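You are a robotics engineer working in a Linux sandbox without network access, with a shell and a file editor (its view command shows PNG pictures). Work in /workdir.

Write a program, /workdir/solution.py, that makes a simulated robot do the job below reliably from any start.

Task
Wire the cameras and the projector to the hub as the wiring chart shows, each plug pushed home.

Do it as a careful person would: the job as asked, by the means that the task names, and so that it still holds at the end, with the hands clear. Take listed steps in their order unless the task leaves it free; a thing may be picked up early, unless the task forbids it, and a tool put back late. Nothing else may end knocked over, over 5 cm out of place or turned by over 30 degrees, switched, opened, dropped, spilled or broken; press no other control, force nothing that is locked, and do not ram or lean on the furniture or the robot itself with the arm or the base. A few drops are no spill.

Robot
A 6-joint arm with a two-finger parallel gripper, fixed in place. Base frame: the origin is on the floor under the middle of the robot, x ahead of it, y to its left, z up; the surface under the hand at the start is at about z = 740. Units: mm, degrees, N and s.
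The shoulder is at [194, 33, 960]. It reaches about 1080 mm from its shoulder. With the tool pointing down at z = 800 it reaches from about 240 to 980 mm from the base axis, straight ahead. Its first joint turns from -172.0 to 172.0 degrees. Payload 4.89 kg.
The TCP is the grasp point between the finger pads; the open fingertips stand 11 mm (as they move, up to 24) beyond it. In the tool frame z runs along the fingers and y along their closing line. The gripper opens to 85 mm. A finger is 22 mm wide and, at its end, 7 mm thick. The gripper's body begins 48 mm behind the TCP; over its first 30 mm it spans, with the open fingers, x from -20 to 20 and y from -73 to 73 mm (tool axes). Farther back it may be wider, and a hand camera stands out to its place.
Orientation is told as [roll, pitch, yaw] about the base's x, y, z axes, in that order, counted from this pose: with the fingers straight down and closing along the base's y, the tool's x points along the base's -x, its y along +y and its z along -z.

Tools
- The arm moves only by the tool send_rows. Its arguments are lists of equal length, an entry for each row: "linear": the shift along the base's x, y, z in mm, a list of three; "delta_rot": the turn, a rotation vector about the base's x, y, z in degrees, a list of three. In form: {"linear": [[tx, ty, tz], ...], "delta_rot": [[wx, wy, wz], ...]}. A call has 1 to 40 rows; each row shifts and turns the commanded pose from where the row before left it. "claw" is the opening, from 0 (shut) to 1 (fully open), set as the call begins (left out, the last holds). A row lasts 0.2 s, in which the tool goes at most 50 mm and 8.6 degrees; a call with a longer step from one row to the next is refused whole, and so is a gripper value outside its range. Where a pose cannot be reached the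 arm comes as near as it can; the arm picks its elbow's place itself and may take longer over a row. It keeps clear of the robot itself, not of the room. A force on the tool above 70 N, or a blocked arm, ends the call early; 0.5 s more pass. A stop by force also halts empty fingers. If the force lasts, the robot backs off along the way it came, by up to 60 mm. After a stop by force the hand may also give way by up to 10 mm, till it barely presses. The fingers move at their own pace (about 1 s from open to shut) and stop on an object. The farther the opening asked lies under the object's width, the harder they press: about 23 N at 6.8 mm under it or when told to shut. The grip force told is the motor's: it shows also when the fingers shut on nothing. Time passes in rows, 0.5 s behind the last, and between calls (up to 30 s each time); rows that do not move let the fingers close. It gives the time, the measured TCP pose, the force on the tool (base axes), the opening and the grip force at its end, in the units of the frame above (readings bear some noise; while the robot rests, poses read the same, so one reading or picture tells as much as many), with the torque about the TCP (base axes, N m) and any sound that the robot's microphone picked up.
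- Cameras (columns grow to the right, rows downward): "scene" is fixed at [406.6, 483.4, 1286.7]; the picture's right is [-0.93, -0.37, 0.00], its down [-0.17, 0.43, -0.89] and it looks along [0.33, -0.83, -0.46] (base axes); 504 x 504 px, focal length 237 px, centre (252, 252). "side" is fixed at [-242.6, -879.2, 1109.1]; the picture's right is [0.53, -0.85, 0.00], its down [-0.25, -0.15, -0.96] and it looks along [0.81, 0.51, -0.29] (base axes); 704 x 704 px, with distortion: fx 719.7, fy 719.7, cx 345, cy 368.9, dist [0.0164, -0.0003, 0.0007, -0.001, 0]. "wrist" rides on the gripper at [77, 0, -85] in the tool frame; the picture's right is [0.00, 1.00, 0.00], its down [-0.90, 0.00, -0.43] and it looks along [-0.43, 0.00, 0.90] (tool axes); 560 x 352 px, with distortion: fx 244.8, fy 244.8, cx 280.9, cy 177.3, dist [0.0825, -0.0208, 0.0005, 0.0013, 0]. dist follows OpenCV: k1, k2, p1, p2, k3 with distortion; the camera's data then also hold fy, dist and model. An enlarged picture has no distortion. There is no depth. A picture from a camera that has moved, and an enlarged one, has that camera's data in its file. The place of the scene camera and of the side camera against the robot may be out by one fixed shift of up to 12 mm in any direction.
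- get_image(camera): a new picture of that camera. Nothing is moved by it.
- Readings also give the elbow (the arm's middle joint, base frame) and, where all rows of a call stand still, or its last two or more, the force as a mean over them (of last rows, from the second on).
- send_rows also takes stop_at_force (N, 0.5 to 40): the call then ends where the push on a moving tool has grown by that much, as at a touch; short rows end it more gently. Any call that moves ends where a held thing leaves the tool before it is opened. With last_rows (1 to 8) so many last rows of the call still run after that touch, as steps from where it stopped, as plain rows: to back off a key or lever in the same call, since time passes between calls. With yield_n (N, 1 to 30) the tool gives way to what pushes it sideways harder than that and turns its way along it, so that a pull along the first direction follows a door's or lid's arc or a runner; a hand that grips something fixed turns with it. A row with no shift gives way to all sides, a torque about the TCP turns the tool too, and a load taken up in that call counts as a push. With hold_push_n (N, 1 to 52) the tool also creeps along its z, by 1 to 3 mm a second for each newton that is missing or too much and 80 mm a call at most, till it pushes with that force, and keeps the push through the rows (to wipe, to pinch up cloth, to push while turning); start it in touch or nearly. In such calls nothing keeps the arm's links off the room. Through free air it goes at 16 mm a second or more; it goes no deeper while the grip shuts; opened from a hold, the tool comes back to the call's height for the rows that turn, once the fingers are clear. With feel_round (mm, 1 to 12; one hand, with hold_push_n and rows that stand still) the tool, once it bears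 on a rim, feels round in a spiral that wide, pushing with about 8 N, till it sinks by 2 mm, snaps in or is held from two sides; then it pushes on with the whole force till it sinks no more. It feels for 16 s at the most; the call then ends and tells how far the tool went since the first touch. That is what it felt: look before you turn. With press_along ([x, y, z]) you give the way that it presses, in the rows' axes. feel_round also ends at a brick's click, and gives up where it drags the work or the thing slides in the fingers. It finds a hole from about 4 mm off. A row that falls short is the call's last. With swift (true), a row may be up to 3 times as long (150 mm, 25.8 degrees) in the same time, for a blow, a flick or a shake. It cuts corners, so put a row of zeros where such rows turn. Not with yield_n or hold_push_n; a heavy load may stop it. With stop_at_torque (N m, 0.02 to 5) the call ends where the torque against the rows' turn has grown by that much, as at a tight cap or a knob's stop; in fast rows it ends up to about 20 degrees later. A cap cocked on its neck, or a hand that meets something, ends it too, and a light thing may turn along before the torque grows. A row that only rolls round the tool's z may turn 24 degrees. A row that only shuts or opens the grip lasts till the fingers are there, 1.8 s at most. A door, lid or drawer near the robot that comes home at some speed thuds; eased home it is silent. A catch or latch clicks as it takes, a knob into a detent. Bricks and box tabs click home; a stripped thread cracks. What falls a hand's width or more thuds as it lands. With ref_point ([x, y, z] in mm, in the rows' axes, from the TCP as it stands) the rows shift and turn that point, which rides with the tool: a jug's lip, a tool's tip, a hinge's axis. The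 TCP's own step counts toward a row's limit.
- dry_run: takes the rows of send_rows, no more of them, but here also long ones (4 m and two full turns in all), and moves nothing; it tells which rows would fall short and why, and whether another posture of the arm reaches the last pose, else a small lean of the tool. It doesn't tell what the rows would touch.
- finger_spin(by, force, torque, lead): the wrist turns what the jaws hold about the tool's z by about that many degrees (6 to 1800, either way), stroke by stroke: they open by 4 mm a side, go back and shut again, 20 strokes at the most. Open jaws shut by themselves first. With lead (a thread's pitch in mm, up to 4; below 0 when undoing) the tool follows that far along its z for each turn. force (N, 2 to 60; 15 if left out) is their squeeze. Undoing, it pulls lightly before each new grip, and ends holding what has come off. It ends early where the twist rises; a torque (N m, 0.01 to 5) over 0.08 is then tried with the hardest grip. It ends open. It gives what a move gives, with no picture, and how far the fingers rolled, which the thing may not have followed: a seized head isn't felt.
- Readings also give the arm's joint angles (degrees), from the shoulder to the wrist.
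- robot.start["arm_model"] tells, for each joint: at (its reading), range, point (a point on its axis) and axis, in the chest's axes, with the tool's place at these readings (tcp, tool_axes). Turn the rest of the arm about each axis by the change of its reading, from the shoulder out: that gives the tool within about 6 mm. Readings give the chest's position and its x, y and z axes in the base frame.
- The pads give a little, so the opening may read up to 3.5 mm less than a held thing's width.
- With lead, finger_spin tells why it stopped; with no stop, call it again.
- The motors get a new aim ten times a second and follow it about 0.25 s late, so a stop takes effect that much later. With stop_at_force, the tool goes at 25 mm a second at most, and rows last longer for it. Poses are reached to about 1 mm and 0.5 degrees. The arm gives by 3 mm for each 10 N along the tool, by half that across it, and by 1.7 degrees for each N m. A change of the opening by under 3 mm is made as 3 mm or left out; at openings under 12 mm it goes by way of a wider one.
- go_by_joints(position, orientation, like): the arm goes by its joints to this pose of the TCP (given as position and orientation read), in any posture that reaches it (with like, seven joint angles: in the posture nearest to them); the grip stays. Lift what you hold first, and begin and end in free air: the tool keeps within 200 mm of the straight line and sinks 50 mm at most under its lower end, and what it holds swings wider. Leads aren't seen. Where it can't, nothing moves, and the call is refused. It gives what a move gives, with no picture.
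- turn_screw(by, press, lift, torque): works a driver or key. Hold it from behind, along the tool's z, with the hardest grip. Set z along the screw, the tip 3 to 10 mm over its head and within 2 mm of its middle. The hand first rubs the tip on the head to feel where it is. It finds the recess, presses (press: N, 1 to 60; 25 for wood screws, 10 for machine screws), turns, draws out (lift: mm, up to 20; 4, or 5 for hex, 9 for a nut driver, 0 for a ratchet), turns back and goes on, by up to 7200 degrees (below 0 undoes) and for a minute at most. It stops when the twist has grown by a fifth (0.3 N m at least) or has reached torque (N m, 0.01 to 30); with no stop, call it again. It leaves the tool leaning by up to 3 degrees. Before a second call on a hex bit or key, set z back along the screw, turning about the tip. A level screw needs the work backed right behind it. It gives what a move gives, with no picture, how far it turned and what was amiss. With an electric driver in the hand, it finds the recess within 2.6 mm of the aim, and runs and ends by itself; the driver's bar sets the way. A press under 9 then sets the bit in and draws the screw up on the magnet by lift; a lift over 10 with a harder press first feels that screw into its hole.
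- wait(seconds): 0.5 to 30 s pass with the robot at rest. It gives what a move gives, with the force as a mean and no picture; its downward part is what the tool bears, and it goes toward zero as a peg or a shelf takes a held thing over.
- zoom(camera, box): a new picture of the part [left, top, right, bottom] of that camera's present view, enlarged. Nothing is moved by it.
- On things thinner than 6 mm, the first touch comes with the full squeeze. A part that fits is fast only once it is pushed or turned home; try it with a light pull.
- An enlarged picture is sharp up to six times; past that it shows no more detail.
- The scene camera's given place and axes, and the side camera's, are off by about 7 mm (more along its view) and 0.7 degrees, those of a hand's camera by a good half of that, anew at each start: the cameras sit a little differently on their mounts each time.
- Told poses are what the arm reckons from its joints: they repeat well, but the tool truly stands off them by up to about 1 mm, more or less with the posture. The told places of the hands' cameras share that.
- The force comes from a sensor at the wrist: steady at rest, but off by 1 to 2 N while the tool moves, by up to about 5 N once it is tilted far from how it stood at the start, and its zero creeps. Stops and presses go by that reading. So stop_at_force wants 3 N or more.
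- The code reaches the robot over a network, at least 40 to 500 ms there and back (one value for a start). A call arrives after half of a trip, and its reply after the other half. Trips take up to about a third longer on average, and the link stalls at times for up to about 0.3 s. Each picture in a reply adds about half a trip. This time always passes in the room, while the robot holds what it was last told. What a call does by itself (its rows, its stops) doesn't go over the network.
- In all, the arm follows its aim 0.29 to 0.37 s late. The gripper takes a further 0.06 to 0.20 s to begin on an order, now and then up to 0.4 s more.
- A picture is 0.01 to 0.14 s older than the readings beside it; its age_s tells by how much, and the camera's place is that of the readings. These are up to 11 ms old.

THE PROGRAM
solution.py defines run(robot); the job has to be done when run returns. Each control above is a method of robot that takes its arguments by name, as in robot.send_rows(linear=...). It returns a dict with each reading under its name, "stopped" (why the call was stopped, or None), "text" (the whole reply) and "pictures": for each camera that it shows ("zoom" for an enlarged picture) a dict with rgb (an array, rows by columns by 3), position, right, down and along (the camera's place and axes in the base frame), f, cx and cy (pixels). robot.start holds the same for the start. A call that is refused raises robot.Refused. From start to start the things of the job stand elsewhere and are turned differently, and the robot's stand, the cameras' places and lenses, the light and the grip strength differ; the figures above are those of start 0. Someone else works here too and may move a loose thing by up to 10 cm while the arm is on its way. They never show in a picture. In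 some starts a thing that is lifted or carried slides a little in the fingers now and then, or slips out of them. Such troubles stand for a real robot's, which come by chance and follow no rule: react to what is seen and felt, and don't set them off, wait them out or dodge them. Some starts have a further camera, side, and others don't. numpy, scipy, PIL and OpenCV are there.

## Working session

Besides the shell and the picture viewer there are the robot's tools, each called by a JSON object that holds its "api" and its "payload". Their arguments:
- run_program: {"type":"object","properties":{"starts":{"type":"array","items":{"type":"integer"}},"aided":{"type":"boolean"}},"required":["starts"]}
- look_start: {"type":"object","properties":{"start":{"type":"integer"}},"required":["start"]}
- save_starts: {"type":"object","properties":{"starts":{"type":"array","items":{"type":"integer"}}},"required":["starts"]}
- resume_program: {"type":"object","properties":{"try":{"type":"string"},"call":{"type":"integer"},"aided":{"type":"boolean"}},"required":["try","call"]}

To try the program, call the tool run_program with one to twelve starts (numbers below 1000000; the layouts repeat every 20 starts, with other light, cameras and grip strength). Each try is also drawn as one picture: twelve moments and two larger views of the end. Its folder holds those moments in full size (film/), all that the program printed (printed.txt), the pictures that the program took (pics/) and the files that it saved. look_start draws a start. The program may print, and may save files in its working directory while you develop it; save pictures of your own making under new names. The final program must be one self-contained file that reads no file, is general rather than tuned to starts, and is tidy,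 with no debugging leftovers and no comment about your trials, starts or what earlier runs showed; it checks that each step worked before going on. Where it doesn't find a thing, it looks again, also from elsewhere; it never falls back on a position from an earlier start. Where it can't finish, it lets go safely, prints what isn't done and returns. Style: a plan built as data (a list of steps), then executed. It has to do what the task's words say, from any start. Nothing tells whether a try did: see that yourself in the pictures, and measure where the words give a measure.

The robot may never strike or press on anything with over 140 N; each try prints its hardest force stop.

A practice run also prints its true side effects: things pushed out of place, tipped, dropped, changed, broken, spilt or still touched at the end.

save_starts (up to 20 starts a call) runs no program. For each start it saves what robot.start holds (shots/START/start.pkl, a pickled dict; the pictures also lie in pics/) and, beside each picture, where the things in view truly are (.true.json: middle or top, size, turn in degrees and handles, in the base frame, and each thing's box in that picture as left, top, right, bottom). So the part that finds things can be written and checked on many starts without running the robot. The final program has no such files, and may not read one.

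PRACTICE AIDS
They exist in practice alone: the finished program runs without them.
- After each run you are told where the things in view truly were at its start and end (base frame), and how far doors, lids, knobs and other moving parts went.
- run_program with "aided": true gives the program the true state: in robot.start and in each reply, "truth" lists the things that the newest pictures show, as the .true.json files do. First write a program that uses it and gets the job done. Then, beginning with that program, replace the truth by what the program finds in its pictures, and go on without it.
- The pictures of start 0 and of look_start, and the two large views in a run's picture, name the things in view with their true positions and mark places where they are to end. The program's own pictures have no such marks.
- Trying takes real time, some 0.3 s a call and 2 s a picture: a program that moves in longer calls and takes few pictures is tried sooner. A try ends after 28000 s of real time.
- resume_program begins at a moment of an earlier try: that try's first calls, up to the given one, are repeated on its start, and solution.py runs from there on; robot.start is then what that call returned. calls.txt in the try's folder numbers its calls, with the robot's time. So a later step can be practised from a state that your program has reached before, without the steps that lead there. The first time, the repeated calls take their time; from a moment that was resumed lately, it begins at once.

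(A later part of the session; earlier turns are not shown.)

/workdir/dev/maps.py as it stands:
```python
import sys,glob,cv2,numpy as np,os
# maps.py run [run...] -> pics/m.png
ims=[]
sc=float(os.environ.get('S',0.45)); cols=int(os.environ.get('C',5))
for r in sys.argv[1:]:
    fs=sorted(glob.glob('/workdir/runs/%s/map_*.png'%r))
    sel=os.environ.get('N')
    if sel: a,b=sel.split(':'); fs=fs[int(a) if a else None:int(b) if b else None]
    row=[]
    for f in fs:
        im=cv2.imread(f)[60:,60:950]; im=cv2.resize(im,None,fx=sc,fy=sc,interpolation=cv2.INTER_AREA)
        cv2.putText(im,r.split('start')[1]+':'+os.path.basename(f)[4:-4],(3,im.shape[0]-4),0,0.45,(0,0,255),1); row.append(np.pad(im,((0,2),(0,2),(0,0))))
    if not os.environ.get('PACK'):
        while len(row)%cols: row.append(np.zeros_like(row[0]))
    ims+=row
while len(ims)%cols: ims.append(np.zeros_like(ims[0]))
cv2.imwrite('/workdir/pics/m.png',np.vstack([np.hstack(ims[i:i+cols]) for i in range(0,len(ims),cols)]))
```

```bash
cd /workdir; for k in 1 4; do echo == $k; grep -v '^     ' runs/012_start$k/log.txt | grep -v TEXT | cut -c1-170; done
```

```text
== 1
[44 61s] find_rig [326.7, -729.1, 785.9] -44.94 [-1.54, 1.5, 3.53, -0.18, -0.15, 0.31]
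[53 73s] survey 
[53 73s] loose_ends red([-118.0, 222.0, 6.0] y126 p0.0 r0.0)>HUB POWER red([-156.0, 196.0, 6.0] y126 p0.0 r0.0)>PROJECTOR POWER
[59 84s] inspect red([-118.7, 221.9, 6.0] y126 p0.0 r0.0)
[59 84s] plug_grasp [-115.2, 217.1, 24.7] y126 p0 r0 open 22
[67 99s] take [-115.2, 217.1, 24.7] y126 p0 r0 open 22 felt -0.38 w 12.0
[67 99s] pick red([20.33, 0.0, -19.27] y0.0 p-0.1 r0.0)
[71 115s] bring F [-0.1, 0.4, 0.3]
[73 116s] in_hand red([19.76, 0.12, -19.01] y0.1 p-1.1 r0.0)
[73 116s] socket HUB POWER [0.07, -0.01]
[85 134s] insert HUB POWER
[91 143s] gap HUB POWER -0.47
[100 156s] survey 
[100 156s] loose_ends red([-158.0, 179.0, 6.0] y90 p0.0 r0.0)>PROJECTOR POWER
[106 165s] inspect red([-159.0, 178.8, 6.0] y92 p0.0 r0.0)
[106 165s] plug_grasp [-159.0, 176.3, 24.7] y92 p0 r0 open 22
[114 181s] take [-159.0, 176.3, 24.7] y92 p0 r0 open 22 felt -0.38 w 12.0
[114 181s] pick red([16.48, 0.0, -19.07] y0.0 p-0.1 r0.0)
[121 204s] bring F [0.4, 0.3, 0.8]
[123 205s] in_hand red([16.85, 0.16, -18.44] y0.2 p-2.5 r0.1)
[123 205s] socket PROJECTOR POWER [-0.01, -0.15]
[131 218s] insert PROJECTOR POWER
[137 227s] gap PROJECTOR POWER -0.46
[146 239s] survey 
[146 239s] loose_ends blue([-232.0, 275.0, 5.5] y78 p0.0 r0.0)>CAMERA A DATA blue([-187.0, 267.0, 5.5] y78 p0.0 r0.0)>HUB DATA A
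[152 249s] inspect blue([-232.7, 274.2, 5.5] y80 p0.0 r0.0)
[152 249s] plug_grasp [-233.1, 271.7, 24.7] y80 p0 r0 open 27
[160 265s] take [-233.1, 271.7, 24.7] y80 p0 r0 open 27 felt -0.88 w 16.8
[160 265s] pick blue([16.59, -0.0, -19.67] y0.0 p-0.1 r0.0)
[164 284s] bring F [-0.1, 0.1, 0.7]
[166 285s] in_hand blue([16.65, 0.22, -18.8] y0.1 p-3.3 r0.0)
[166 285s] socket CAMERA A DATA [-0.12, 0.54]
[178 304s] insert CAMERA A DATA
[184 312s] gap CAMERA A DATA -0.45
[193 324s] survey 
[193 324s] loose_ends blue([-168.0, 284.0, 5.5] y54 p0.0 r0.0)>HUB DATA A
[199 334s] inspect blue([-168.4, 281.7, 5.5] y51 p0.0 r0.0)
[199 334s] plug_grasp [-169.9, 279.7, 24.7] y51 p0 r0 open 22
[207 349s] take [-169.9, 279.7, 24.7] y51 p0 r0 open 22 felt -0.38 w 17.2
[207 349s] pick blue([16.74, 0.0, -19.7] y0.0 p0.0 r0.0)
[214 368s] bring TROUBLE stopped in row 2: the force on the tool changed by as much as was asked; the commanded pose now lies on the row's line, as far along as the tool 
[225 392s] put_back 
[234 405s] survey 
[234 405s] loose_ends blue([-160.0, 293.0, 5.5] y30 p0.0 r0.0)>HUB DATA A
[240 414s] inspect blue([-160.1, 291.7, 5.5] y30 p0.0 r0.0)
[240 414s] plug_grasp [-162.2, 290.4, 24.7] y30 p0 r0 open 27
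[246 427s] take [-162.2, 290.4, 24.7] y30 p0 r0 open 27 felt 0.00 w 17.2
[246 427s] pick blue([14.98, -0.0, -18.32] y0.0 p0.0 r0.0)
[253 446s] bring F [-0.0, -0.1, 0.3]
[255 448s] in_hand blue([15.23, 0.18, -17.38] y0.1 p-3.5 r0.0)
[255 448s] socket HUB DATA A [0.17, 0.07]
[271 472s] insert HUB DATA A
[277 480s] gap HUB DATA A -0.44
[286 493s] survey 
[286 493s] loose_ends white([-188.0, 504.0, 6.0] y60 p0.0 r0.0)>HUB VIDEO white([-230.0, 523.0, 6.0] y66 p0.0 r0.0)>PROJECTOR VIDEO
[292 504s] inspect white([-188.8, 502.3, 6.0] y63 p0.0 r0.0)
[292 504s] plug_grasp [-190.0, 500.0, 24.7] y63 p0 r0 open 30
[300 520s] take [-190.0, 500.0, 24.7] y63 p0 r0 open 30 felt -0.68 w 20.0
[300 520s] pick white([16.9, -0.0, -18.86] y0.0 p0.2 r0.0)
[300 520s] free_spot [-216.0, 374.0, 5.0] room 65
[308 569s] bring F [-0.3, 0.3, 0.2]
[310 570s] in_hand white([16.64, 0.24, -17.99] y-0.2 p-3.0 r-0.1)
[310 570s] socket HUB VIDEO [0.13, -0.09]
[322 589s] insert HUB VIDEO
[328 597s] gap HUB VIDEO -0.51
[337 610s] survey 
[337 610s] loose_ends white([-211.0, 355.0, 6.0] y90 p0.0 r0.0)>PROJECTOR VIDEO
[343 620s] inspect white([-211.2, 354.8, 6.0] y92 p0.0 r0.0)
[343 620s] plug_grasp [-211.1, 352.3, 24.7] y92 p0 r0 open 30
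[351 637s] take [-211.1, 352.3, 24.7] y92 p0 r0 open 30 felt -0.88 w 20.0
[351 637s] pick white([16.58, -0.0, -18.96] y0.0 p0.2 r0.0)
[358 655s] bring F [0.6, 0.3, 0.1]
[360 656s] in_hand white([16.6, 0.21, -18.31] y0.3 p-2.3 r-0.1)
[360 656s] socket PROJECTOR VIDEO [-0.05, 0.08]
[372 674s] insert PROJECTOR VIDEO
[378 683s] gap PROJECTOR VIDEO -0.76
[387 697s] survey 
[387 697s] loose_ends yellow([-73.0, 60.0, 5.5] y84 p0.0 r0.0)>CAMERA A SYNC yellow([-27.0, 54.0, 5.5] y84 p0.0 r0.0)>HUB SYNC A
[393 708s] inspect yellow([-72.9, 59.7, 5.5] y85 p0.0 r0.0)
[393 708s] plug_grasp [-73.8, 49.7, 24.7] y85 p0 r0 open 21
[401 724s] take [-73.8, 49.7, 24.7] y85 p0 r0 open 21 felt -0.08 w 10.8
[401 724s] pick yellow([23.57, 0.0, -19.54] y0.0 p0.1 r0.0)
[401 724s] free_spot [-230.0, 150.0, 5.0] room 65
[409 775s] bring F [0.3, 0.4, 0.6]
[411 776s] in_hand yellow([23.49, 0.08, -19.53] y0.1 p0.1 r0.0)
[411 776s] socket CAMERA A SYNC [-0.27, 0.13]
[423 795s] insert CAMERA A SYNC
[429 804s] gap CAMERA A SYNC -0.71
[438 817s] survey 
[438 817s] loose_ends yellow([-207.0, 171.0, 5.5] y-90 p0.0 r0.0)>HUB SYNC A
[444 827s] inspect yellow([-207.5, 171.8, 5.5] y-93 p0.0 r0.0)
[444 827s] plug_grasp [-207.4, 174.3, 24.7] y-93 p0 r0 open 21
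[450 840s] take [-207.4, 174.3, 24.7] y-93 p0 r0 open 21 felt 0.00 w 10.8
[450 840s] pick yellow([17.11, -0.0, -18.29] y0.0 p-0.1 r0.0)
[457 857s] bring F [-0.5, 0.5, 0.1]
[459 858s] in_hand yellow([17.02, -0.03, -18.05] y-0.0 p-1.3 r0.0)
[459 858s] socket HUB SYNC A [0.02, 0.31]
[467 871s] insert HUB SYNC A
[473 880s] gap HUB SYNC A -0.51
[482 893s] survey 
[482 893s] loose_ends purple([-257.0, -10.0, 5.5] y78 p0.0 r0.0)>HUB SYNC B purple([-212.0, -18.0, 5.5] y78 p0.0 r0.0)>CAMERA B SYNC
[488 903s] inspect purple([-256.8, -10.5, 5.5] y80 p0.0 r0.0)
[488 903s] plug_grasp [-257.3, -12.9, 24.7] y80 p0 r0 open 21
[496 918s] take [-257.3, -12.9, 24.7] y80 p0 r0 open 21 felt -0.38 w 10.8
[496 918s] pick purple([16.14, -0.0, -19.7] y0.0 p0.0 r0.0)
[500 934s] bring F [0.4, 0.1, 1.0]
[502 935s] in_hand purple([15.3, 0.3, -19.37] y-0.0 p-1.5 r-0.0)
[502 935s] socket HUB SYNC B [0.29, -0.08]
[514 954s] insert HUB SYNC B
[520 963s] gap HUB SYNC B -0.6
[529 976s] survey 
[529 976s] loose_ends purple([-49.0, 55.0, 5.5] y60 p0.0 r0.0)>CAMERA B SYNC
[535 986s] inspect purple([-49.5, 53.6, 5.5] y58 p0.0 r0.0)
[535 986s] plug_grasp None
[546 1012s] take TROUBLE the fingers shut to 0.0 mm instead of 4 mm
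[546 1012s] pull_out TROUBLE the fingers shut to 0.0 mm instead of 4 mm
[549 1017s] put_back 
[558 1033s] survey 
[558 1033s] loose_ends purple([-49.0, 55.0, 5.5] y60 p0.0 r0.0)>CAMERA B SYNC
[564 1042s] inspect purple([-49.4, 53.4, 5.5] y58 p0.0 r0.0)
[564 1042s] plug_grasp None
[575 1062s] take [-116.0, -4.0, 24.0] y5 p0 r0 open 14 felt -0.98 w 2.0
[575 1062s] free_spot [-207.0, -4.0, 5.0] room 91
[576 1066s] relocate TROUBLE stopped in row 3: the force on the tool changed by as much as was asked; the commanded pose now lies on the row's line, as far along as the t
[576 1066s] pull_out TROUBLE stopped in row 3: the force on the tool changed by as much as was asked; the commanded pose now lies on the row's line, as far along as the t
[581 1075s] put_back 
[590 1087s] survey 
[590 1087s] loose_ends purple([-48.0, 55.0, 5.5] y54 p0.0 r0.0)>CAMERA B SYNC
[596 1097s] inspect purple([-49.0, 53.7, 5.5] y57 p0.0 r0.0)
[596 1097s] plug_grasp None
[607 1118s] take [-144.0, -48.0, 24.0] y28 p0 r0 open 14 felt -0.78 w 3.2
[607 1118s] free_spot [-191.0, -72.0, 5.0] room 108
[615 1150s] relocate RELOCATED ('purple', np.float64(130.50888253543033))
[624 1166s] survey 
[624 1166s] loose_ends purple([-225.0, -31.0, 5.5] y168 p0.0 r0.0)>CAMERA B SYNC
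[630 1178s] inspect purple([-225.3, -31.8, 5.5] y169 p0.0 r0.0)
[630 1178s] plug_grasp [-222.8, -32.2, 24.7] y-191 p0 r0 open 21
[638 1194s] take [-222.8, -32.2, 24.7] y-191 p0 r0 open 21 felt -0.28 w 11.2
[638 1194s] pick purple([17.13, 0.0, -19.47] y0.0 p-0.1 r0.0)
[645 1219s] bring F [0.4, 0.4, 0.1]
[647 1220s] in_hand purple([16.89, 0.16, -19.23] y-0.1 p-1.2 r0.0)
[647 1220s] socket CAMERA B SYNC [0.16, 0.03]
[659 1239s] insert CAMERA B SYNC
[665 1248s] gap CAMERA B SYNC -0.56
[674 1260s] survey 
[674 1260s] loose_ends green([-105.0, 433.0, 5.5] y84 p0.0 r0.0)>CAMERA B DATA green([-150.0, 432.0, 5.5] y90 p0.0 r0.0)>HUB DATA B
[680 1270s] inspect green([-105.2, 432.0, 5.5] y88 p0.0 r0.0)
[680 1270s] plug_grasp None
[686 1279s] inspect green([-150.9, 430.9, 5.5] y93 p0.0 r0.0)
[686 1279s] plug_grasp [-150.8, 428.4, 24.7] y93 p0 r0 open 27
[694 1295s] take [-150.8, 428.4, 24.7] y93 p0 r0 open 27 felt -0.58 w 17.2
[694 1295s] pick green([16.02, 0.0, -19.3] y0.0 p0.0 r0.0)
[694 1295s] free_spot [-200.0, -176.0, 5.0] room 65
[702 1356s] bring F [0.5, 0.2, 0.2]
[704 1357s] in_hand green([15.36, 0.18, -18.61] y0.1 p-2.7 r-0.1)
[704 1357s] socket HUB DATA B [0.11, -0.1]
[716 1375s] insert HUB DATA B
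[722 1384s] gap HUB DATA B -0.57
[731 1396s] survey 
[731 1396s] loose_ends green([-196.0, -167.0, 5.5] y-90 p0.0 r0.0)>CAMERA B DATA
[737 1407s] inspect green([-195.9, -166.3, 5.5] y-88 p0.0 r0.0)
[737 1407s] plug_grasp [-195.9, -163.8, 24.7] y-88 p0 r0 open 27
[745 1422s] take [-195.9, -163.8, 24.7] y-88 p0 r0 open 27 felt -0.38 w 16.8
[745 1422s] pick green([16.6, -0.0, -19.76] y0.0 p0.2 r0.0)
[752 1444s] bring F [0.6, 0.1, 0.2]
[754 1445s] in_hand green([16.88, 0.24, -19.06] y-0.2 p-2.3 r-0.0)
[754 1445s] socket CAMERA B DATA [0.13, 0.14]
[762 1458s] insert CAMERA B DATA
[768 1466s] gap CAMERA B DATA -0.35
[777 1479s] survey 
== 4
[44 58s] find_rig [397.4, -658.7, 784.6] -45.00 [-0.66, 0.44, -5.08, 0.14, 0.23, -0.22]
[53 70s] survey 
[53 70s] loose_ends red([-66.0, 226.0, 6.0] y60 p0.0 r0.0)>HUB POWER red([-104.0, 250.0, 6.0] y54 p0.0 r0.0)>PROJECTOR POWER
[59 78s] inspect red([-66.7, 225.0, 6.0] y57 p0.0 r0.0)
[59 78s] plug_grasp [-68.1, 222.9, 24.7] y57 p0 r0 open 22
[67 93s] take [-68.1, 222.9, 24.7] y57 p0 r0 open 22 felt -0.08 w 11.9
[67 93s] pick red([16.78, -0.0, -19.13] y0.0 p0.1 r0.0)
[71 109s] bring F [-0.1, 0.6, 0.3]
[73 110s] in_hand red([16.97, 0.09, -18.81] y-0.0 p-1.4 r0.0)
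[73 110s] socket HUB POWER [0.18, -0.17]
[81 122s] insert HUB POWER
[87 130s] gap HUB POWER -0.19
[96 141s] survey 
[96 141s] loose_ends red([-119.0, 220.0, 6.0] y54 p0.0 r0.0)>PROJECTOR POWER
[102 150s] inspect red([-119.8, 219.0, 6.0] y52 p0.0 r0.0)
[102 150s] plug_grasp [-121.3, 217.0, 24.7] y52 p0 r0 open 22
[110 165s] take [-121.3, 217.0, 24.7] y52 p0 r0 open 22 felt 0.12 w 11.9
[110 165s] pick red([16.53, -0.0, -19.12] y0.0 p0.1 r0.0)
[117 186s] bring F [-0.5, 1.1, 0.7]
[119 188s] in_hand red([16.81, 0.29, -18.7] y-0.5 p-1.7 r-0.1)
[119 188s] socket PROJECTOR POWER [0.25, -0.08]
[131 204s] insert PROJECTOR POWER
[137 213s] gap PROJECTOR POWER -0.54
[146 225s] survey 
[146 225s] loose_ends blue([-252.0, 235.0, 5.5] y72 p0.0 r0.0)>CAMERA A DATA blue([-207.0, 227.0, 5.5] y66 p0.0 r0.0)>HUB DATA A
[152 234s] inspect blue([-251.3, 235.1, 5.5] y69 p0.0 r0.0)
[152 234s] plug_grasp [-252.2, 232.8, 24.7] y69 p0 r0 open 27
[160 249s] take [-252.2, 232.8, 24.7] y69 p0 r0 open 27 felt -0.18 w 17.1
[160 249s] pick blue([17.3, 0.0, -19.57] y0.0 p-0.1 r0.0)
[164 270s] bring F [-0.6, 1.4, 0.4]
[166 271s] in_hand blue([17.58, 0.18, -19.03] y-0.1 p-2.0 r0.0)
[166 271s] socket CAMERA A DATA [0.0, -0.1]
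[178 288s] insert CAMERA A DATA
[184 296s] gap CAMERA A DATA -0.54
[193 308s] survey 
[193 308s] loose_ends blue([-149.0, 245.0, 5.5] y-66 p0.0 r0.0)>HUB DATA A
[199 317s] inspect blue([-148.8, 244.9, 5.5] y-63 p0.0 r0.0)
[199 317s] plug_grasp None
[210 337s] take [-187.0, 337.0, 24.0] y-62 p0 r0 open 14 felt -0.78 w 3.1
[210 337s] free_spot [-234.0, 236.0, 5.0] room 64
[218 362s] relocate RELOCATED ('blue', np.float64(85.63727440190455))
[227 377s] survey 
[227 377s] loose_ends blue([-235.0, 255.0, 5.5] y-120 p0.0 r0.0)>HUB DATA A
[233 387s] inspect blue([-234.8, 252.9, 5.5] y-118 p0.0 r0.0)
[233 387s] plug_grasp [-233.7, 255.1, 24.7] y-118 p0 r0 open 27
[241 402s] take [-233.7, 255.1, 24.7] y-118 p0 r0 open 27 felt 0.02 w 16.8
[241 402s] pick blue([16.48, 0.0, -19.3] y0.0 p-0.0 r0.0)
[248 420s] bring F [0.2, 1.9, 0.3]
[250 422s] in_hand blue([15.41, 0.25, -18.67] y-0.5 p-2.6 r-0.0)
[250 422s] socket HUB DATA A [0.19, -0.02]
[270 450s] insert HUB DATA A
[276 458s] gap HUB DATA A -0.57
[285 470s] survey 
[285 470s] loose_ends white([-194.0, 498.0, 6.0] y84 p0.0 r0.0)>HUB VIDEO white([-240.0, 504.0, 6.0] y84 p0.0 r0.0)>PROJECTOR VIDEO
[291 480s] inspect white([-194.3, 496.1, 6.0] y82 p0.0 r0.0)
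[291 480s] plug_grasp [-194.7, 493.7, 24.7] y82 p0 r0 open 30
[299 495s] take [-194.7, 493.7, 24.7] y82 p0 r0 open 30 felt -0.48 w 19.9
[299 495s] pick white([16.81, 0.0, -18.64] y0.0 p-0.2 r0.0)
[299 495s] free_spot [-220.0, 374.0, 5.0] room 65
[307 545s] bring F [0.6, 1.4, -1.0]
[309 546s] in_hand white([16.95, 0.08, -18.11] y0.0 p-2.1 r-0.0)
[309 546s] socket HUB VIDEO [0.14, -0.23]
[321 563s] insert HUB VIDEO
[327 571s] gap HUB VIDEO -0.56
[336 583s] survey 
[336 583s] loose_ends white([-213.0, 344.0, 6.0] y90 p0.0 r0.0)>PROJECTOR VIDEO
[342 593s] inspect white([-213.7, 343.6, 7.7] y90 p2.0 r0.6)
[342 593s] plug_grasp [-213.5, 341.8, 25.8] y90 p2 r1 open 30
[348 607s] take [-213.5, 341.8, 25.8] y90 p2 r1 open 30 felt 0.00 w 19.9
[348 607s] pick white([15.92, 0.0, -17.01] y0.0 p0.1 r0.0)
[355 625s] bring F [0.8, 1.8, 0.3]
[357 626s] in_hand white([14.81, 0.05, -16.46] y0.2 p-2.5 r-0.1)
[357 626s] socket PROJECTOR VIDEO [0.07, -0.11]
[373 650s] insert PROJECTOR VIDEO
[379 658s] gap PROJECTOR VIDEO -0.22
[388 670s] survey 
[388 670s] loose_ends yellow([-103.0, -53.0, 5.5] y114 p0.0 r0.0)>CAMERA A SYNC yellow([-59.0, -36.0, 5.5] y108 p0.0 r0.0)>HUB SYNC A
[394 680s] inspect yellow([-103.9, -52.5, 5.5] y111 p0.0 r0.0)
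[394 680s] plug_grasp [-103.0, -54.9, 24.7] y111 p0 r0 open 21
[402 695s] take [-103.0, -54.9, 24.7] y111 p0 r0 open 21 felt 0.02 w 10.8
[402 695s] pick yellow([16.66, -0.0, -19.67] y0.0 p-0.1 r0.0)
[402 695s] free_spot [-233.0, 275.0, 5.0] room 65
[410 749s] bring F [0.6, 1.5, 0.2]
[412 750s] in_hand yellow([16.49, 0.01, -19.45] y-0.5 p-1.2 r0.0)
[412 750s] socket CAMERA A SYNC [-0.07, -0.13]
[424 767s] insert CAMERA A SYNC
[430 777s] gap CAMERA A SYNC -0.05
[439 788s] survey 
[439 788s] loose_ends yellow([-222.0, 260.0, 5.5] y-84 p0.0 r0.0)>HUB SYNC A
[445 798s] inspect yellow([-222.4, 259.9, 5.5] y-85 p0.0 r0.0)
[445 798s] plug_grasp [-222.6, 262.4, 24.7] y-85 p0 r0 open 21
[453 812s] take [-222.6, 262.4, 24.7] y-85 p0 r0 open 21 felt 0.12 w 11.2
[453 812s] pick yellow([16.24, 0.0, -19.5] y0.0 p0.0 r0.0)
[460 831s] bring F [0.5, 2.5, -0.4]
[462 832s] in_hand yellow([16.26, 0.22, -19.26] y-0.4 p-1.1 r0.0)
[462 832s] socket HUB SYNC A [0.26, 0.24]
[470 845s] insert HUB SYNC A
[476 853s] gap HUB SYNC A -0.43
[485 865s] survey 
[485 865s] loose_ends purple([-239.0, -43.0, 5.5] y84 p0.0 r0.0)>HUB SYNC B purple([-193.0, -48.0, 5.5] y84 p0.0 r0.0)>CAMERA B SYNC
[491 874s] inspect purple([-239.2, -42.9, 5.5] y83 p0.0 r0.0)
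[491 874s] plug_grasp [-239.5, -45.4, 24.7] y83 p0 r0 open 21
[499 889s] take [-239.5, -45.4, 24.7] y83 p0 r0 open 21 felt 0.12 w 11.2
[499 889s] pick purple([16.58, -0.0, -19.54] y0.0 p-0.2 r0.0)
[503 904s] bring F [0.4, 2.5, 0.0]
[505 905s] in_hand purple([16.55, 0.01, -19.35] y-0.0 p-1.2 r0.0)
[505 905s] socket HUB SYNC B [0.16, -0.16]
[517 922s] insert HUB SYNC B
[523 930s] gap HUB SYNC B -0.24
[532 942s] survey 
[532 942s] loose_ends purple([-31.0, -39.0, 5.5] y0 p0.0 r0.0)>CAMERA B SYNC
[538 951s] inspect purple([-32.7, -38.9, 5.5] y-2 p0.0 r0.0)
[538 951s] plug_grasp None
[549 970s] take [-80.0, -38.0, 24.0] y-2 p0 r0 open 14 felt -0.68 w 3.1
[549 970s] free_spot [-164.0, -113.0, 5.0] room 115
[557 994s] relocate RELOCATED ('purple', np.float64(35.0356688476181))
[566 1008s] survey 
[566 1008s] loose_ends purple([-138.0, -128.0, 5.5] y-96 p0.0 r0.0)>CAMERA B SYNC
[572 1018s] inspect purple([-137.6, -127.4, 5.5] y-98 p0.0 r0.0)
[572 1018s] plug_grasp [-137.2, -124.9, 24.7] y-98 p0 r0 open 21
[580 1033s] take [-137.2, -124.9, 24.7] y-98 p0 r0 open 21 felt 0.02 w 10.8
[580 1033s] pick purple([16.71, -0.0, -19.49] y0.0 p0.3 r0.0)
[587 1055s] bring F [0.8, 2.8, -1.3]
[589 1056s] in_hand purple([16.82, 0.04, -19.29] y-0.3 p-0.7 r0.0)
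[589 1056s] socket CAMERA B SYNC [0.14, 0.1]
[597 1069s] insert CAMERA B SYNC
[603 1077s] gap CAMERA B SYNC -0.57
[612 1088s] survey 
[612 1088s] loose_ends green([-102.0, 379.0, 8.5] y66 p0.0 r90.0)>CAMERA B DATA green([-144.0, 392.0, 5.5] y78 p0.0 r0.0)>HUB DATA B
[618 1098s] inspect green([-144.2, 392.9, 8.7] y76 p3.1 r43.8)
[618 1098s] plug_grasp None
[624 1104s] inspect green([-144.2, 392.2, 10.1] y76 p4.4 r44.9)
[624 1104s] plug_grasp None
[635 1127s] take TROUBLE the fingers shut to 6.6 mm instead of 4 mm
[635 1127s] pull_out TROUBLE the fingers shut to 6.6 mm instead of 4 mm
[638 1132s] put_back 
[647 1146s] survey 
[647 1146s] loose_ends green([-102.0, 379.0, 8.5] y66 p0.0 r90.0)>CAMERA B DATA green([-144.0, 392.0, 5.5] y78 p0.0 r0.0)>HUB DATA B
[653 1156s] inspect green([-144.2, 392.6, 10.4] y76 p5.2 r45.5)
[653 1156s] plug_grasp None
[659 1163s] inspect green([-144.1, 393.0, 9.5] y76 p5.4 r44.1)
[659 1163s] plug_grasp None
[659 1163s] pull_out TROUBLE the green lead cannot be taken anywhere
[662 1169s] put_back 
[671 1182s] survey 
[671 1182s] loose_ends green([-102.0, 378.0, 8.5] y66 p0.0 r90.0)>CAMERA B DATA green([-144.0, 391.0, 5.5] y78 p0.0 r0.0)>HUB DATA B
[677 1192s] inspect green([-144.1, 392.6, 9.8] y76 p4.9 r44.3)
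[677 1192s] plug_grasp None
[683 1199s] inspect green([-144.3, 392.6, 10.0] y76 p5.0 r45.4)
[683 1199s] plug_grasp None
[683 1199s] pull_out TROUBLE the green lead cannot be taken anywhere
[686 1204s] put_back 
[695 1218s] survey 
[695 1218s] loose_ends green([-101.0, 379.0, 8.5] y66 p0.0 r90.0)>CAMERA B DATA green([-144.0, 391.0, 5.5] y78 p0.0 r0.0)>HUB DATA B
[701 1227s] inspect green([-144.2, 392.6, 9.8] y76 p5.2 r45.3)
[701 1227s] plug_grasp None
[707 1234s] inspect green([-144.2, 393.0, 9.2] y75 p4.0 r46.2)
[707 1234s] plug_grasp None
[707 1234s] pull_out TROUBLE the green lead cannot be taken anywhere
[710 1240s] put_back 
[719 1254s] survey 
[719 1254s] loose_ends green([-102.0, 378.0, 8.5] y66 p0.0 r90.0)>CAMERA B DATA green([-143.0, 393.0, 5.5] y78 p0.0 r0.0)>HUB DATA B
[725 1264s] inspect green([-144.2, 392.8, 9.7] y76 p5.1 r44.3)
[725 1264s] plug_grasp None
[731 1270s] inspect green([-144.3, 392.4, 10.2] y76 p4.9 r45.3)
[731 1270s] plug_grasp None
[742 1293s] take TROUBLE the fingers shut to 6.6 mm instead of 4 mm
[742 1293s] pull_out TROUBLE the fingers shut to 6.6 mm instead of 4 mm
[745 1298s] put_back 
[754 1312s] survey 
[754 1312s] loose_ends green([-102.0, 378.0, 8.5] y66 p0.0 r90.0)>CAMERA B DATA green([-144.0, 392.0, 5.5] y78 p0.0 r0.0)>HUB DATA B
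[760 1322s] inspect green([-144.4, 392.5, 10.3] y76 p5.8 r45.4)
[760 1322s] plug_grasp None
[766 1329s] inspect green([-144.4, 392.9, 9.3] y76 p5.0 r44.6)
[766 1329s] plug_grasp None
[766 1329s] pull_out TROUBLE the green lead cannot be taken anywhere
[769 1335s] put_back 
[778 1348s] survey 
[778 1348s] loose_ends green([-102.0, 378.0, 8.5] y66 p0.0 r90.0)>CAMERA B DATA green([-143.0, 393.0, 5.5] y78 p0.0 r0.0)>HUB DATA B
[784 1358s] inspect green([-144.3, 392.7, 9.9] y76 p6.0 r43.5)
[784 1358s] plug_grasp None
[790 1364s] inspect green([-144.5, 392.3, 11.1] y76 p5.6 r45.7)
[790 1364s] plug_grasp None
[790 1364s] pull_out TROUBLE the green lead cannot be taken anywhere
[793 1370s] put_back 
[802 1384s] survey 
[802 1384s] loose_ends green([-102.0, 379.0, 8.5] y66 p0.0 r90.0)>CAMERA B DATA green([-144.0, 392.0, 5.5] y78 p0.0 r0.0)>HUB DATA B
[808 1393s] inspect green([-144.3, 392.6, 9.8] y76 p5.7 r45.7)
[808 1393s] plug_grasp None
[814 1401s] inspect green([-144.2, 392.9, 9.5] y76 p5.3 r44.2)
[814 1401s] plug_grasp None
[814 1401s] pull_out TROUBLE the green lead cannot be taken anywhere
[817 1407s] put_back 
[826 1420s] survey 
```

```bash
cd /workdir; S=0.4 C=5 python3 dev/maps.py 012_start1 012_start4
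```

```text
(no output)
```

View /workdir/pics/m.png

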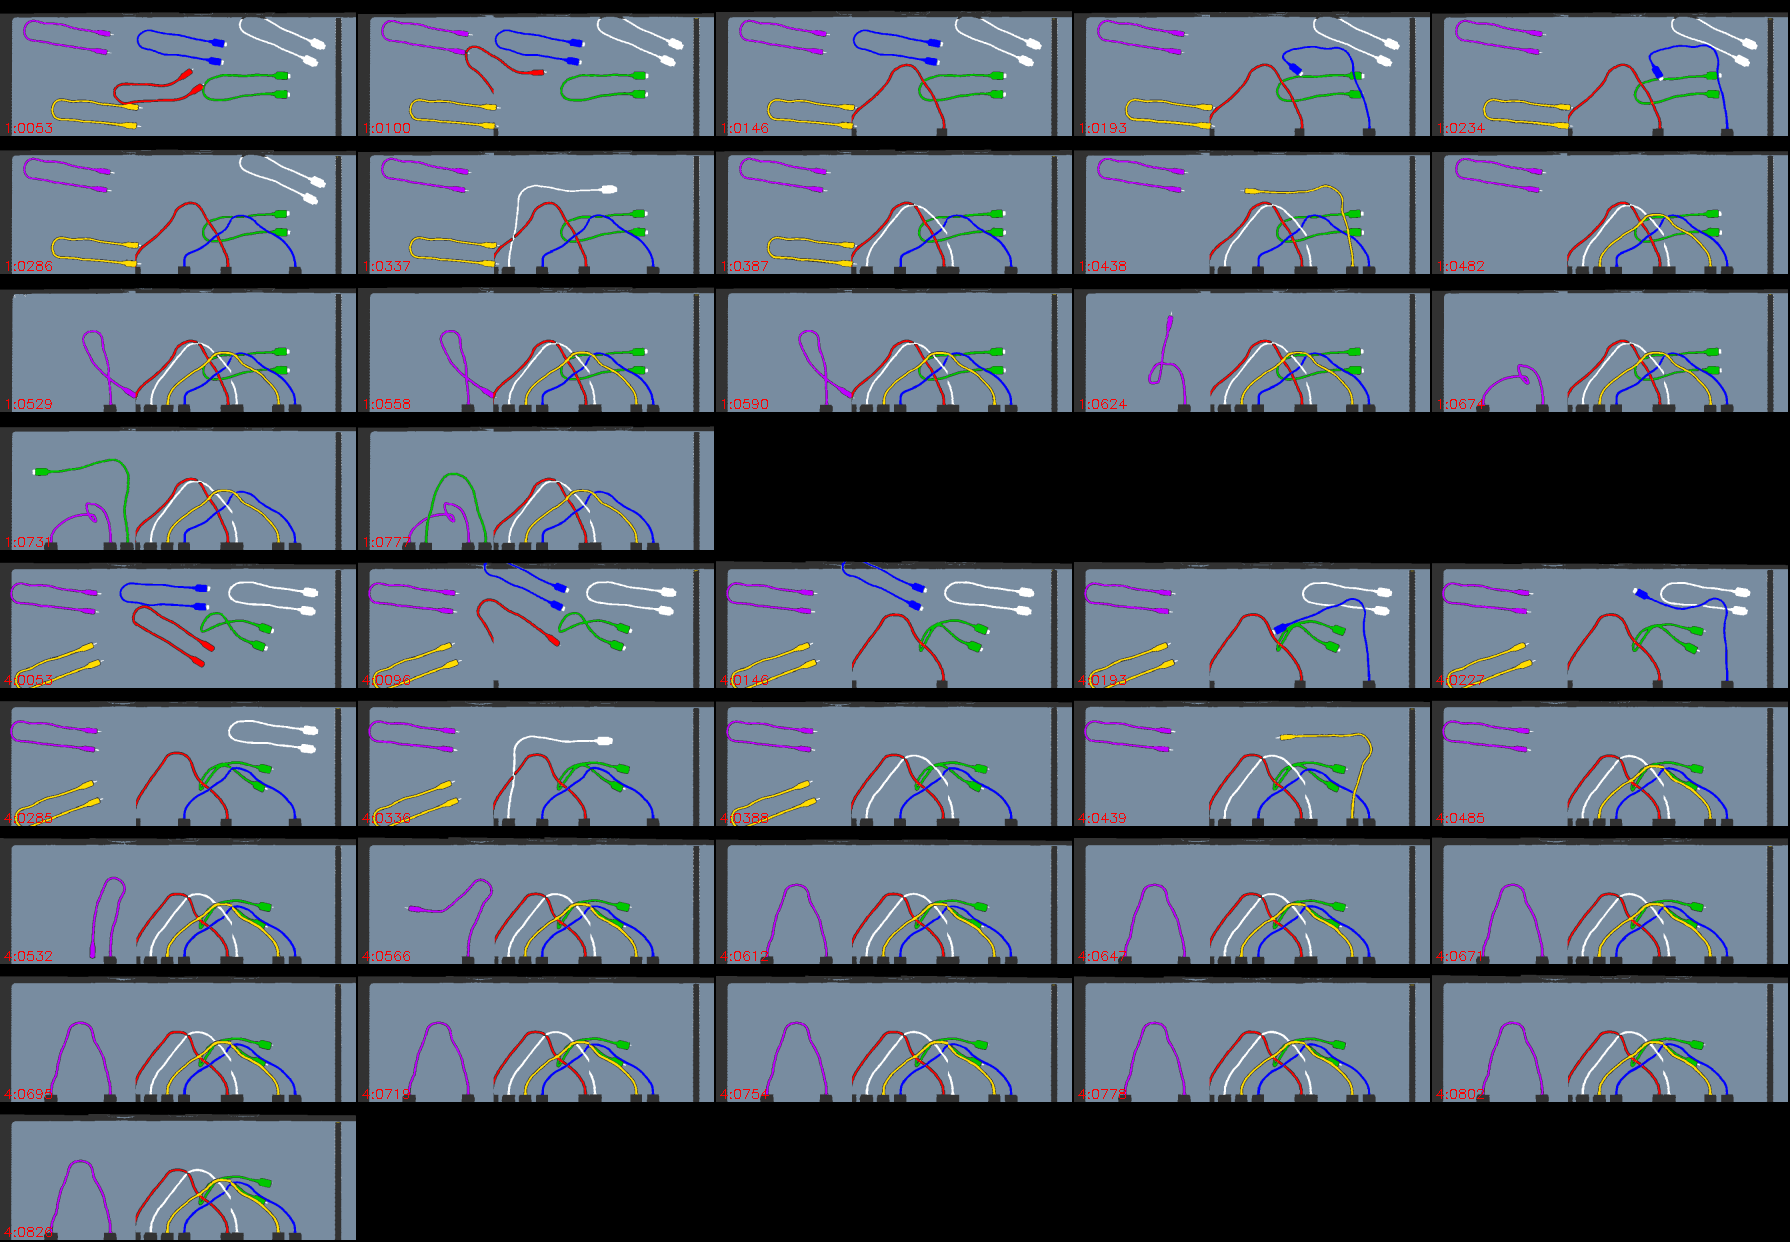

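```bash
cd /workdir; for k in 2 9; do echo == $k; grep -v '^     ' runs/012_start$k/log.txt | grep -v TEXT | grep -E 'TROUBLE|RELOC|None|insert|free_spot|find_rig' | cut -c1-130; done;  S=0.4 C=5 python3 dev/maps.py 012_start2 012_start9
```

```text
== 2
[44 64s] find_rig [504.5, -694.7, 785.0] -45.02 [0.29, 2.08, 6.94, 0.11, -0.19, -0.04]
[83 135s] insert PROJECTOR POWER
[104 166s] plug_grasp None
[115 185s] free_spot [-115.0, 171.0, 5.0] room 65
[123 208s] relocate RELOCATED ('red', np.float64(36.258221407889735))
[138 232s] plug_grasp None
[149 253s] free_spot [-117.0, 176.0, 5.0] room 65
[157 280s] relocate RELOCATED ('red', np.float64(78.06005404647482))
[172 305s] plug_grasp None
[181 325s] pull_out TROUBLE the red lead cannot be taken anywhere
[199 355s] plug_grasp None
[208 371s] pull_out TROUBLE the red lead cannot be taken anywhere
[226 402s] plug_grasp None
[229 411s] pull_out TROUBLE the red lead cannot be taken anywhere
[247 444s] plug_grasp None
[253 462s] pull_out TROUBLE the red lead cannot be taken anywhere
[271 492s] plug_grasp None
[277 504s] pull_out TROUBLE the red lead cannot be taken anywhere
[301 552s] free_spot [-183.0, 188.0, 5.0] room 65
[323 620s] insert CAMERA A DATA
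[371 701s] insert HUB DATA A
[398 746s] free_spot [-233.0, 403.0, 5.0] room 65
[418 814s] insert HUB VIDEO
[468 899s] insert PROJECTOR VIDEO
[497 946s] free_spot [-217.0, 155.0, 5.0] room 65
[519 1017s] insert CAMERA A SYNC
[567 1098s] insert HUB SYNC A
[612 1179s] insert HUB SYNC B
[662 1267s] insert CAMERA B SYNC
[683 1298s] plug_grasp None
[697 1321s] free_spot [-200.0, -178.0, 5.0] room 65
[719 1403s] insert HUB DATA B
[775 1502s] insert CAMERA B DATA
== 9
[44 61s] find_rig [433.4, -766.0, 785.3] -44.98 [-2.51, 0.48, -8.31, -0.08, -0.19, -0.22]
[81 125s] insert PROJECTOR POWER
[102 158s] plug_grasp None
[113 178s] free_spot [-115.0, 137.0, 5.0] room 65
[122 206s] relocate RELOCATED ('red', np.float64(34.11320455405142))
[164 280s] insert HUB POWER
[193 325s] free_spot [-236.0, 284.0, 5.0] room 62
[215 392s] insert CAMERA A DATA
[263 470s] insert HUB DATA A
[292 520s] free_spot [-204.0, 376.0, 5.0] room 65
[314 588s] insert HUB VIDEO
[360 667s] insert PROJECTOR VIDEO
[387 711s] free_spot [-237.0, 153.0, 5.0] room 62
[409 784s] insert CAMERA A SYNC
[457 864s] insert HUB SYNC A
[502 942s] insert HUB SYNC B
[523 971s] plug_grasp None
[537 999s] take TROUBLE the fingers shut to 0.0 mm instead of 4 mm
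[537 999s] pull_out TROUBLE the fingers shut to 0.0 mm instead of 4 mm
[555 1029s] plug_grasp None
[566 1047s] free_spot [-198.0, -55.0, 5.0] room 101
[575 1079s] relocate RELOCATED ('purple', np.float64(79.6749913480805))
[590 1105s] plug_grasp None
[601 1128s] free_spot [-206.0, 19.0, 5.0] room 93
[609 1161s] relocate RELOCATED ('purple', np.float64(130.42456271487416))
[653 1244s] insert CAMERA B SYNC
[674 1273s] plug_grasp None
[680 1280s] plug_grasp None
[680 1280s] pull_out TROUBLE the green lead cannot be taken anywhere
[698 1308s] plug_grasp None
[704 1315s] plug_grasp None
[707 1319s] pull_out TROUBLE the green lead cannot be taken anywhere
[725 1347s] plug_grasp None
[731 1354s] plug_grasp None
[731 1354s] pull_out TROUBLE the green lead cannot be taken anywhere
[749 1383s] plug_grasp None
[755 1390s] plug_grasp None
[758 1395s] pull_out TROUBLE the green lead cannot be taken anywhere
[776 1424s] plug_grasp None
[782 1430s] plug_grasp None
[782 1430s] pull_out TROUBLE the green lead cannot be taken anywhere
[800 1458s] plug_grasp None
[806 1465s] plug_grasp None
[809 1469s] pull_out TROUBLE the green lead cannot be taken anywhere
[827 1498s] plug_grasp None
[833 1504s] plug_grasp None
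[833 1504s] pull_out TROUBLE the green lead cannot be taken anywhere
[851 1534s] plug_grasp None
[857 1540s] plug_grasp None
[860 1545s] pull_out TROUBLE the green lead cannot be taken anywhere
```

View /workdir/pics/m.png

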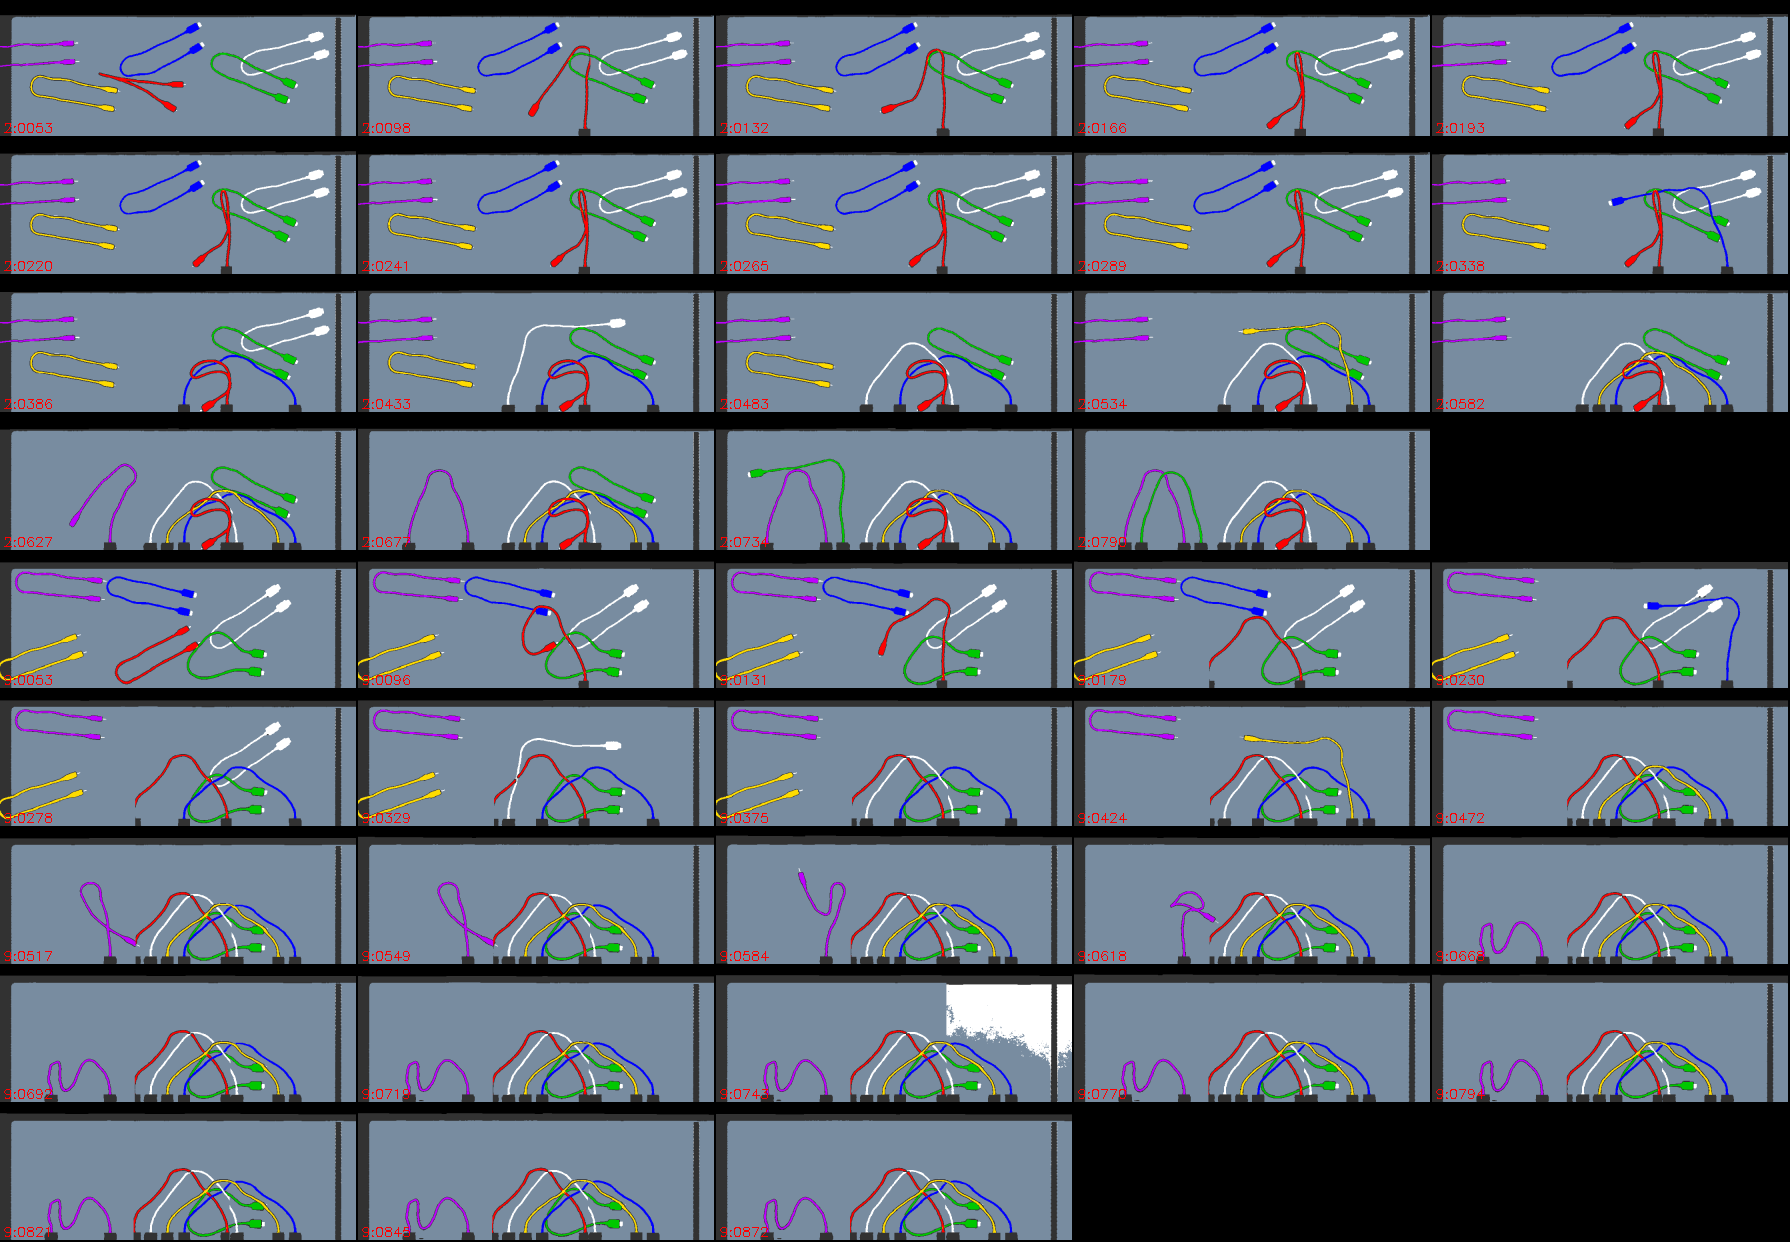

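```bash
cd /workdir; grep -E '^     \. ' runs/012_start1/log.txt | grep -E '^     \. (21[0-9]|22[0-5]|57[5-9]|58[01]) ' | cut -c1-150; echo; sed -n 1,400p runs/012_start2/log.txt | grep -v '^     \. ' | grep -v TEXT | sed -n 12,48p | cut -c1-150; ls runs/012_start9/pics | sed -n '1,3p'; ls runs/012_start9/pics | wc -l; grep -nE '^(73[5-9]|74[0-3])\b' runs/012_start9/calls.txt | cut -c1-150
```

```text
     . 214 send [-35.55, 189.5, 65.32] [0.0, 0.1, -0.2] F [-1.8, -0.3, -1.9] w 17.2 stopped in row 2: the force on the tool changed by as much as was 
     . 576 send [-114.95, -3.74, 66.62] [0.0, 0.2, 5.2] F [4.5, 0.4, -0.9] w 2.0 stopped in row 3: the force on the tool changed by as much as was ask

[73 119s] socket PROJECTOR POWER [-0.11, -0.38]
[83 135s] insert PROJECTOR POWER
     fit red([-14.2, 288.0, 45.0] y0 p-0.1 r0.0) 1.00
[89 143s] gap PROJECTOR POWER 0.22
[98 156s] survey 
[98 156s] loose_ends red([-65.0, 169.0, 6.0] y-30 p0.0 r0.0)>HUB POWER
     fit red([-65.3, 169.2, 5.4] y-32 p1.1 r0.8) 0.78
     fit red([-65.3, 169.2, 5.4] y-32 p1.0 r90.9) 0.78
     fit red([-65.6, 169.2, 6.2] y-31 p-0.0 r28.0) 0.98
[104 166s] inspect red([-65.6, 169.2, 6.2] y-31 p-0.0 r28.0)
[104 166s] plug_grasp None
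[115 185s] take [-108.0, 196.0, 24.0] y-38 p0 r0 open 14 felt -0.50 w 2.9
[115 185s] free_spot [-115.0, 171.0, 5.0] room 65
[123 208s] relocate RELOCATED ('red', np.float64(36.258221407889735))
[132 223s] survey 
[132 223s] loose_ends red([-68.0, 158.0, 6.0] y-72 p0.0 r0.0)>HUB POWER
     fit red([-68.5, 160.2, 8.8] y-71 p22.1 r-0.9) 0.81
     fit red([-68.5, 160.2, 8.7] y-71 p22.1 r89.1) 0.81
     fit red([-68.1, 159.1, 6.1] y-70 p1.1 r29.0) 0.98
[138 232s] inspect red([-68.1, 159.1, 6.1] y-70 p1.1 r29.0)
[138 232s] plug_grasp None
[149 253s] take [-112.0, 236.0, 24.0] y-26 p0 r0 open 14 felt -0.70 w 3.2
[149 253s] free_spot [-117.0, 176.0, 5.0] room 65
[157 280s] relocate RELOCATED ('red', np.float64(78.06005404647482))
[166 295s] survey 
[166 295s] loose_ends red([-33.0, 226.0, 6.0] y-48 p0.0 r0.0)>HUB POWER
     fit red([-33.5, 226.4, 6.6] y-48 p0.4 r-0.1) 1.00
[172 305s] inspect red([-33.5, 226.4, 6.0] y-48 p0.0 r0.0)
[172 305s] plug_grasp None
[181 325s] pull_out TROUBLE the red lead cannot be taken anywhere
[184 332s] put_back 
[193 346s] survey 
[193 346s] loose_ends red([-33.0, 226.0, 6.0] y-48 p0.0 r0.0)>HUB POWER
     fit red([-33.4, 226.5, 6.5] y-48 p0.2 r-0.0) 1.00
[199 355s] inspect red([-33.4, 226.5, 6.0] y-48 p0.0 r0.0)
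[199 355s] plug_grasp None
[208 371s] pull_out TROUBLE the red lead cannot be taken anywhere
000_scene.json
000_scene.png
000_side.json
346
735:735 1363.9 s send_rows
736:736 1365.1 s wait
737:737 1365.3 s zoom
738:738 1367.8 s send_rows
739:739 1369.0 s wait
740:740 1369.2 s zoom
741:741 1371.8 s send_rows
742:742 1373.0 s wait
743:743 1373.2 s zoom
```

```bash
cd /workdir; ls runs/012_start2/pics | grep png | sed -n 18,36p | tr '\n' ' '; ls runs/012_start9/pics | grep png | tail -60 | tr '\n' ' '
```

```text
066_zoom.png 070_zoom.png 073_zoom.png 093_zoom.png 112_zoom.png 115_zoom.png 119_zoom.png 123_zoom.png 126_zoom.png 130_zoom.png 133_zoom.png 156_zoom.png 159_zoom.png 162_zoom.png 166_zoom.png 169_zoom.png 172_zoom.png 194_zoom.png 198_zoom.png 732_zoom.png 735_zoom.png 738_zoom.png 741_zoom.png 747_zoom.png 750_zoom.png 753_zoom.png 756_zoom.png 759_zoom.png 762_zoom.png 765_zoom.png 769_zoom.png 775_zoom.png 778_zoom.png 781_zoom.png 784_zoom.png 787_zoom.png 790_zoom.png 793_zoom.png 799_zoom.png 802_zoom.png 805_zoom.png 808_zoom.png 811_zoom.png 814_zoom.png 818_zoom.png 821_zoom.png 827_zoom.png 830_zoom.png 833_zoom.png 836_zoom.png 839_zoom.png 842_zoom.png 845_zoom.png 851_zoom.png 854_zoom.png 857_zoom.png 860_zoom.png 863_zoom.png 866_zoom.png 870_zoom.png 873_zoom.png 879_zoom.png 882_zoom.png 885_zoom.png 888_zoom.png 891_zoom.png 894_zoom.png 897_zoom.png 903_zoom.png 906_zoom.png 909_zoom.png 912_zoom.png 915_zoom.png 918_zoom.png 921_zoom.png 925_zoom.png 931_zoom.png 934_zoom.png 937_zoom.png 
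```

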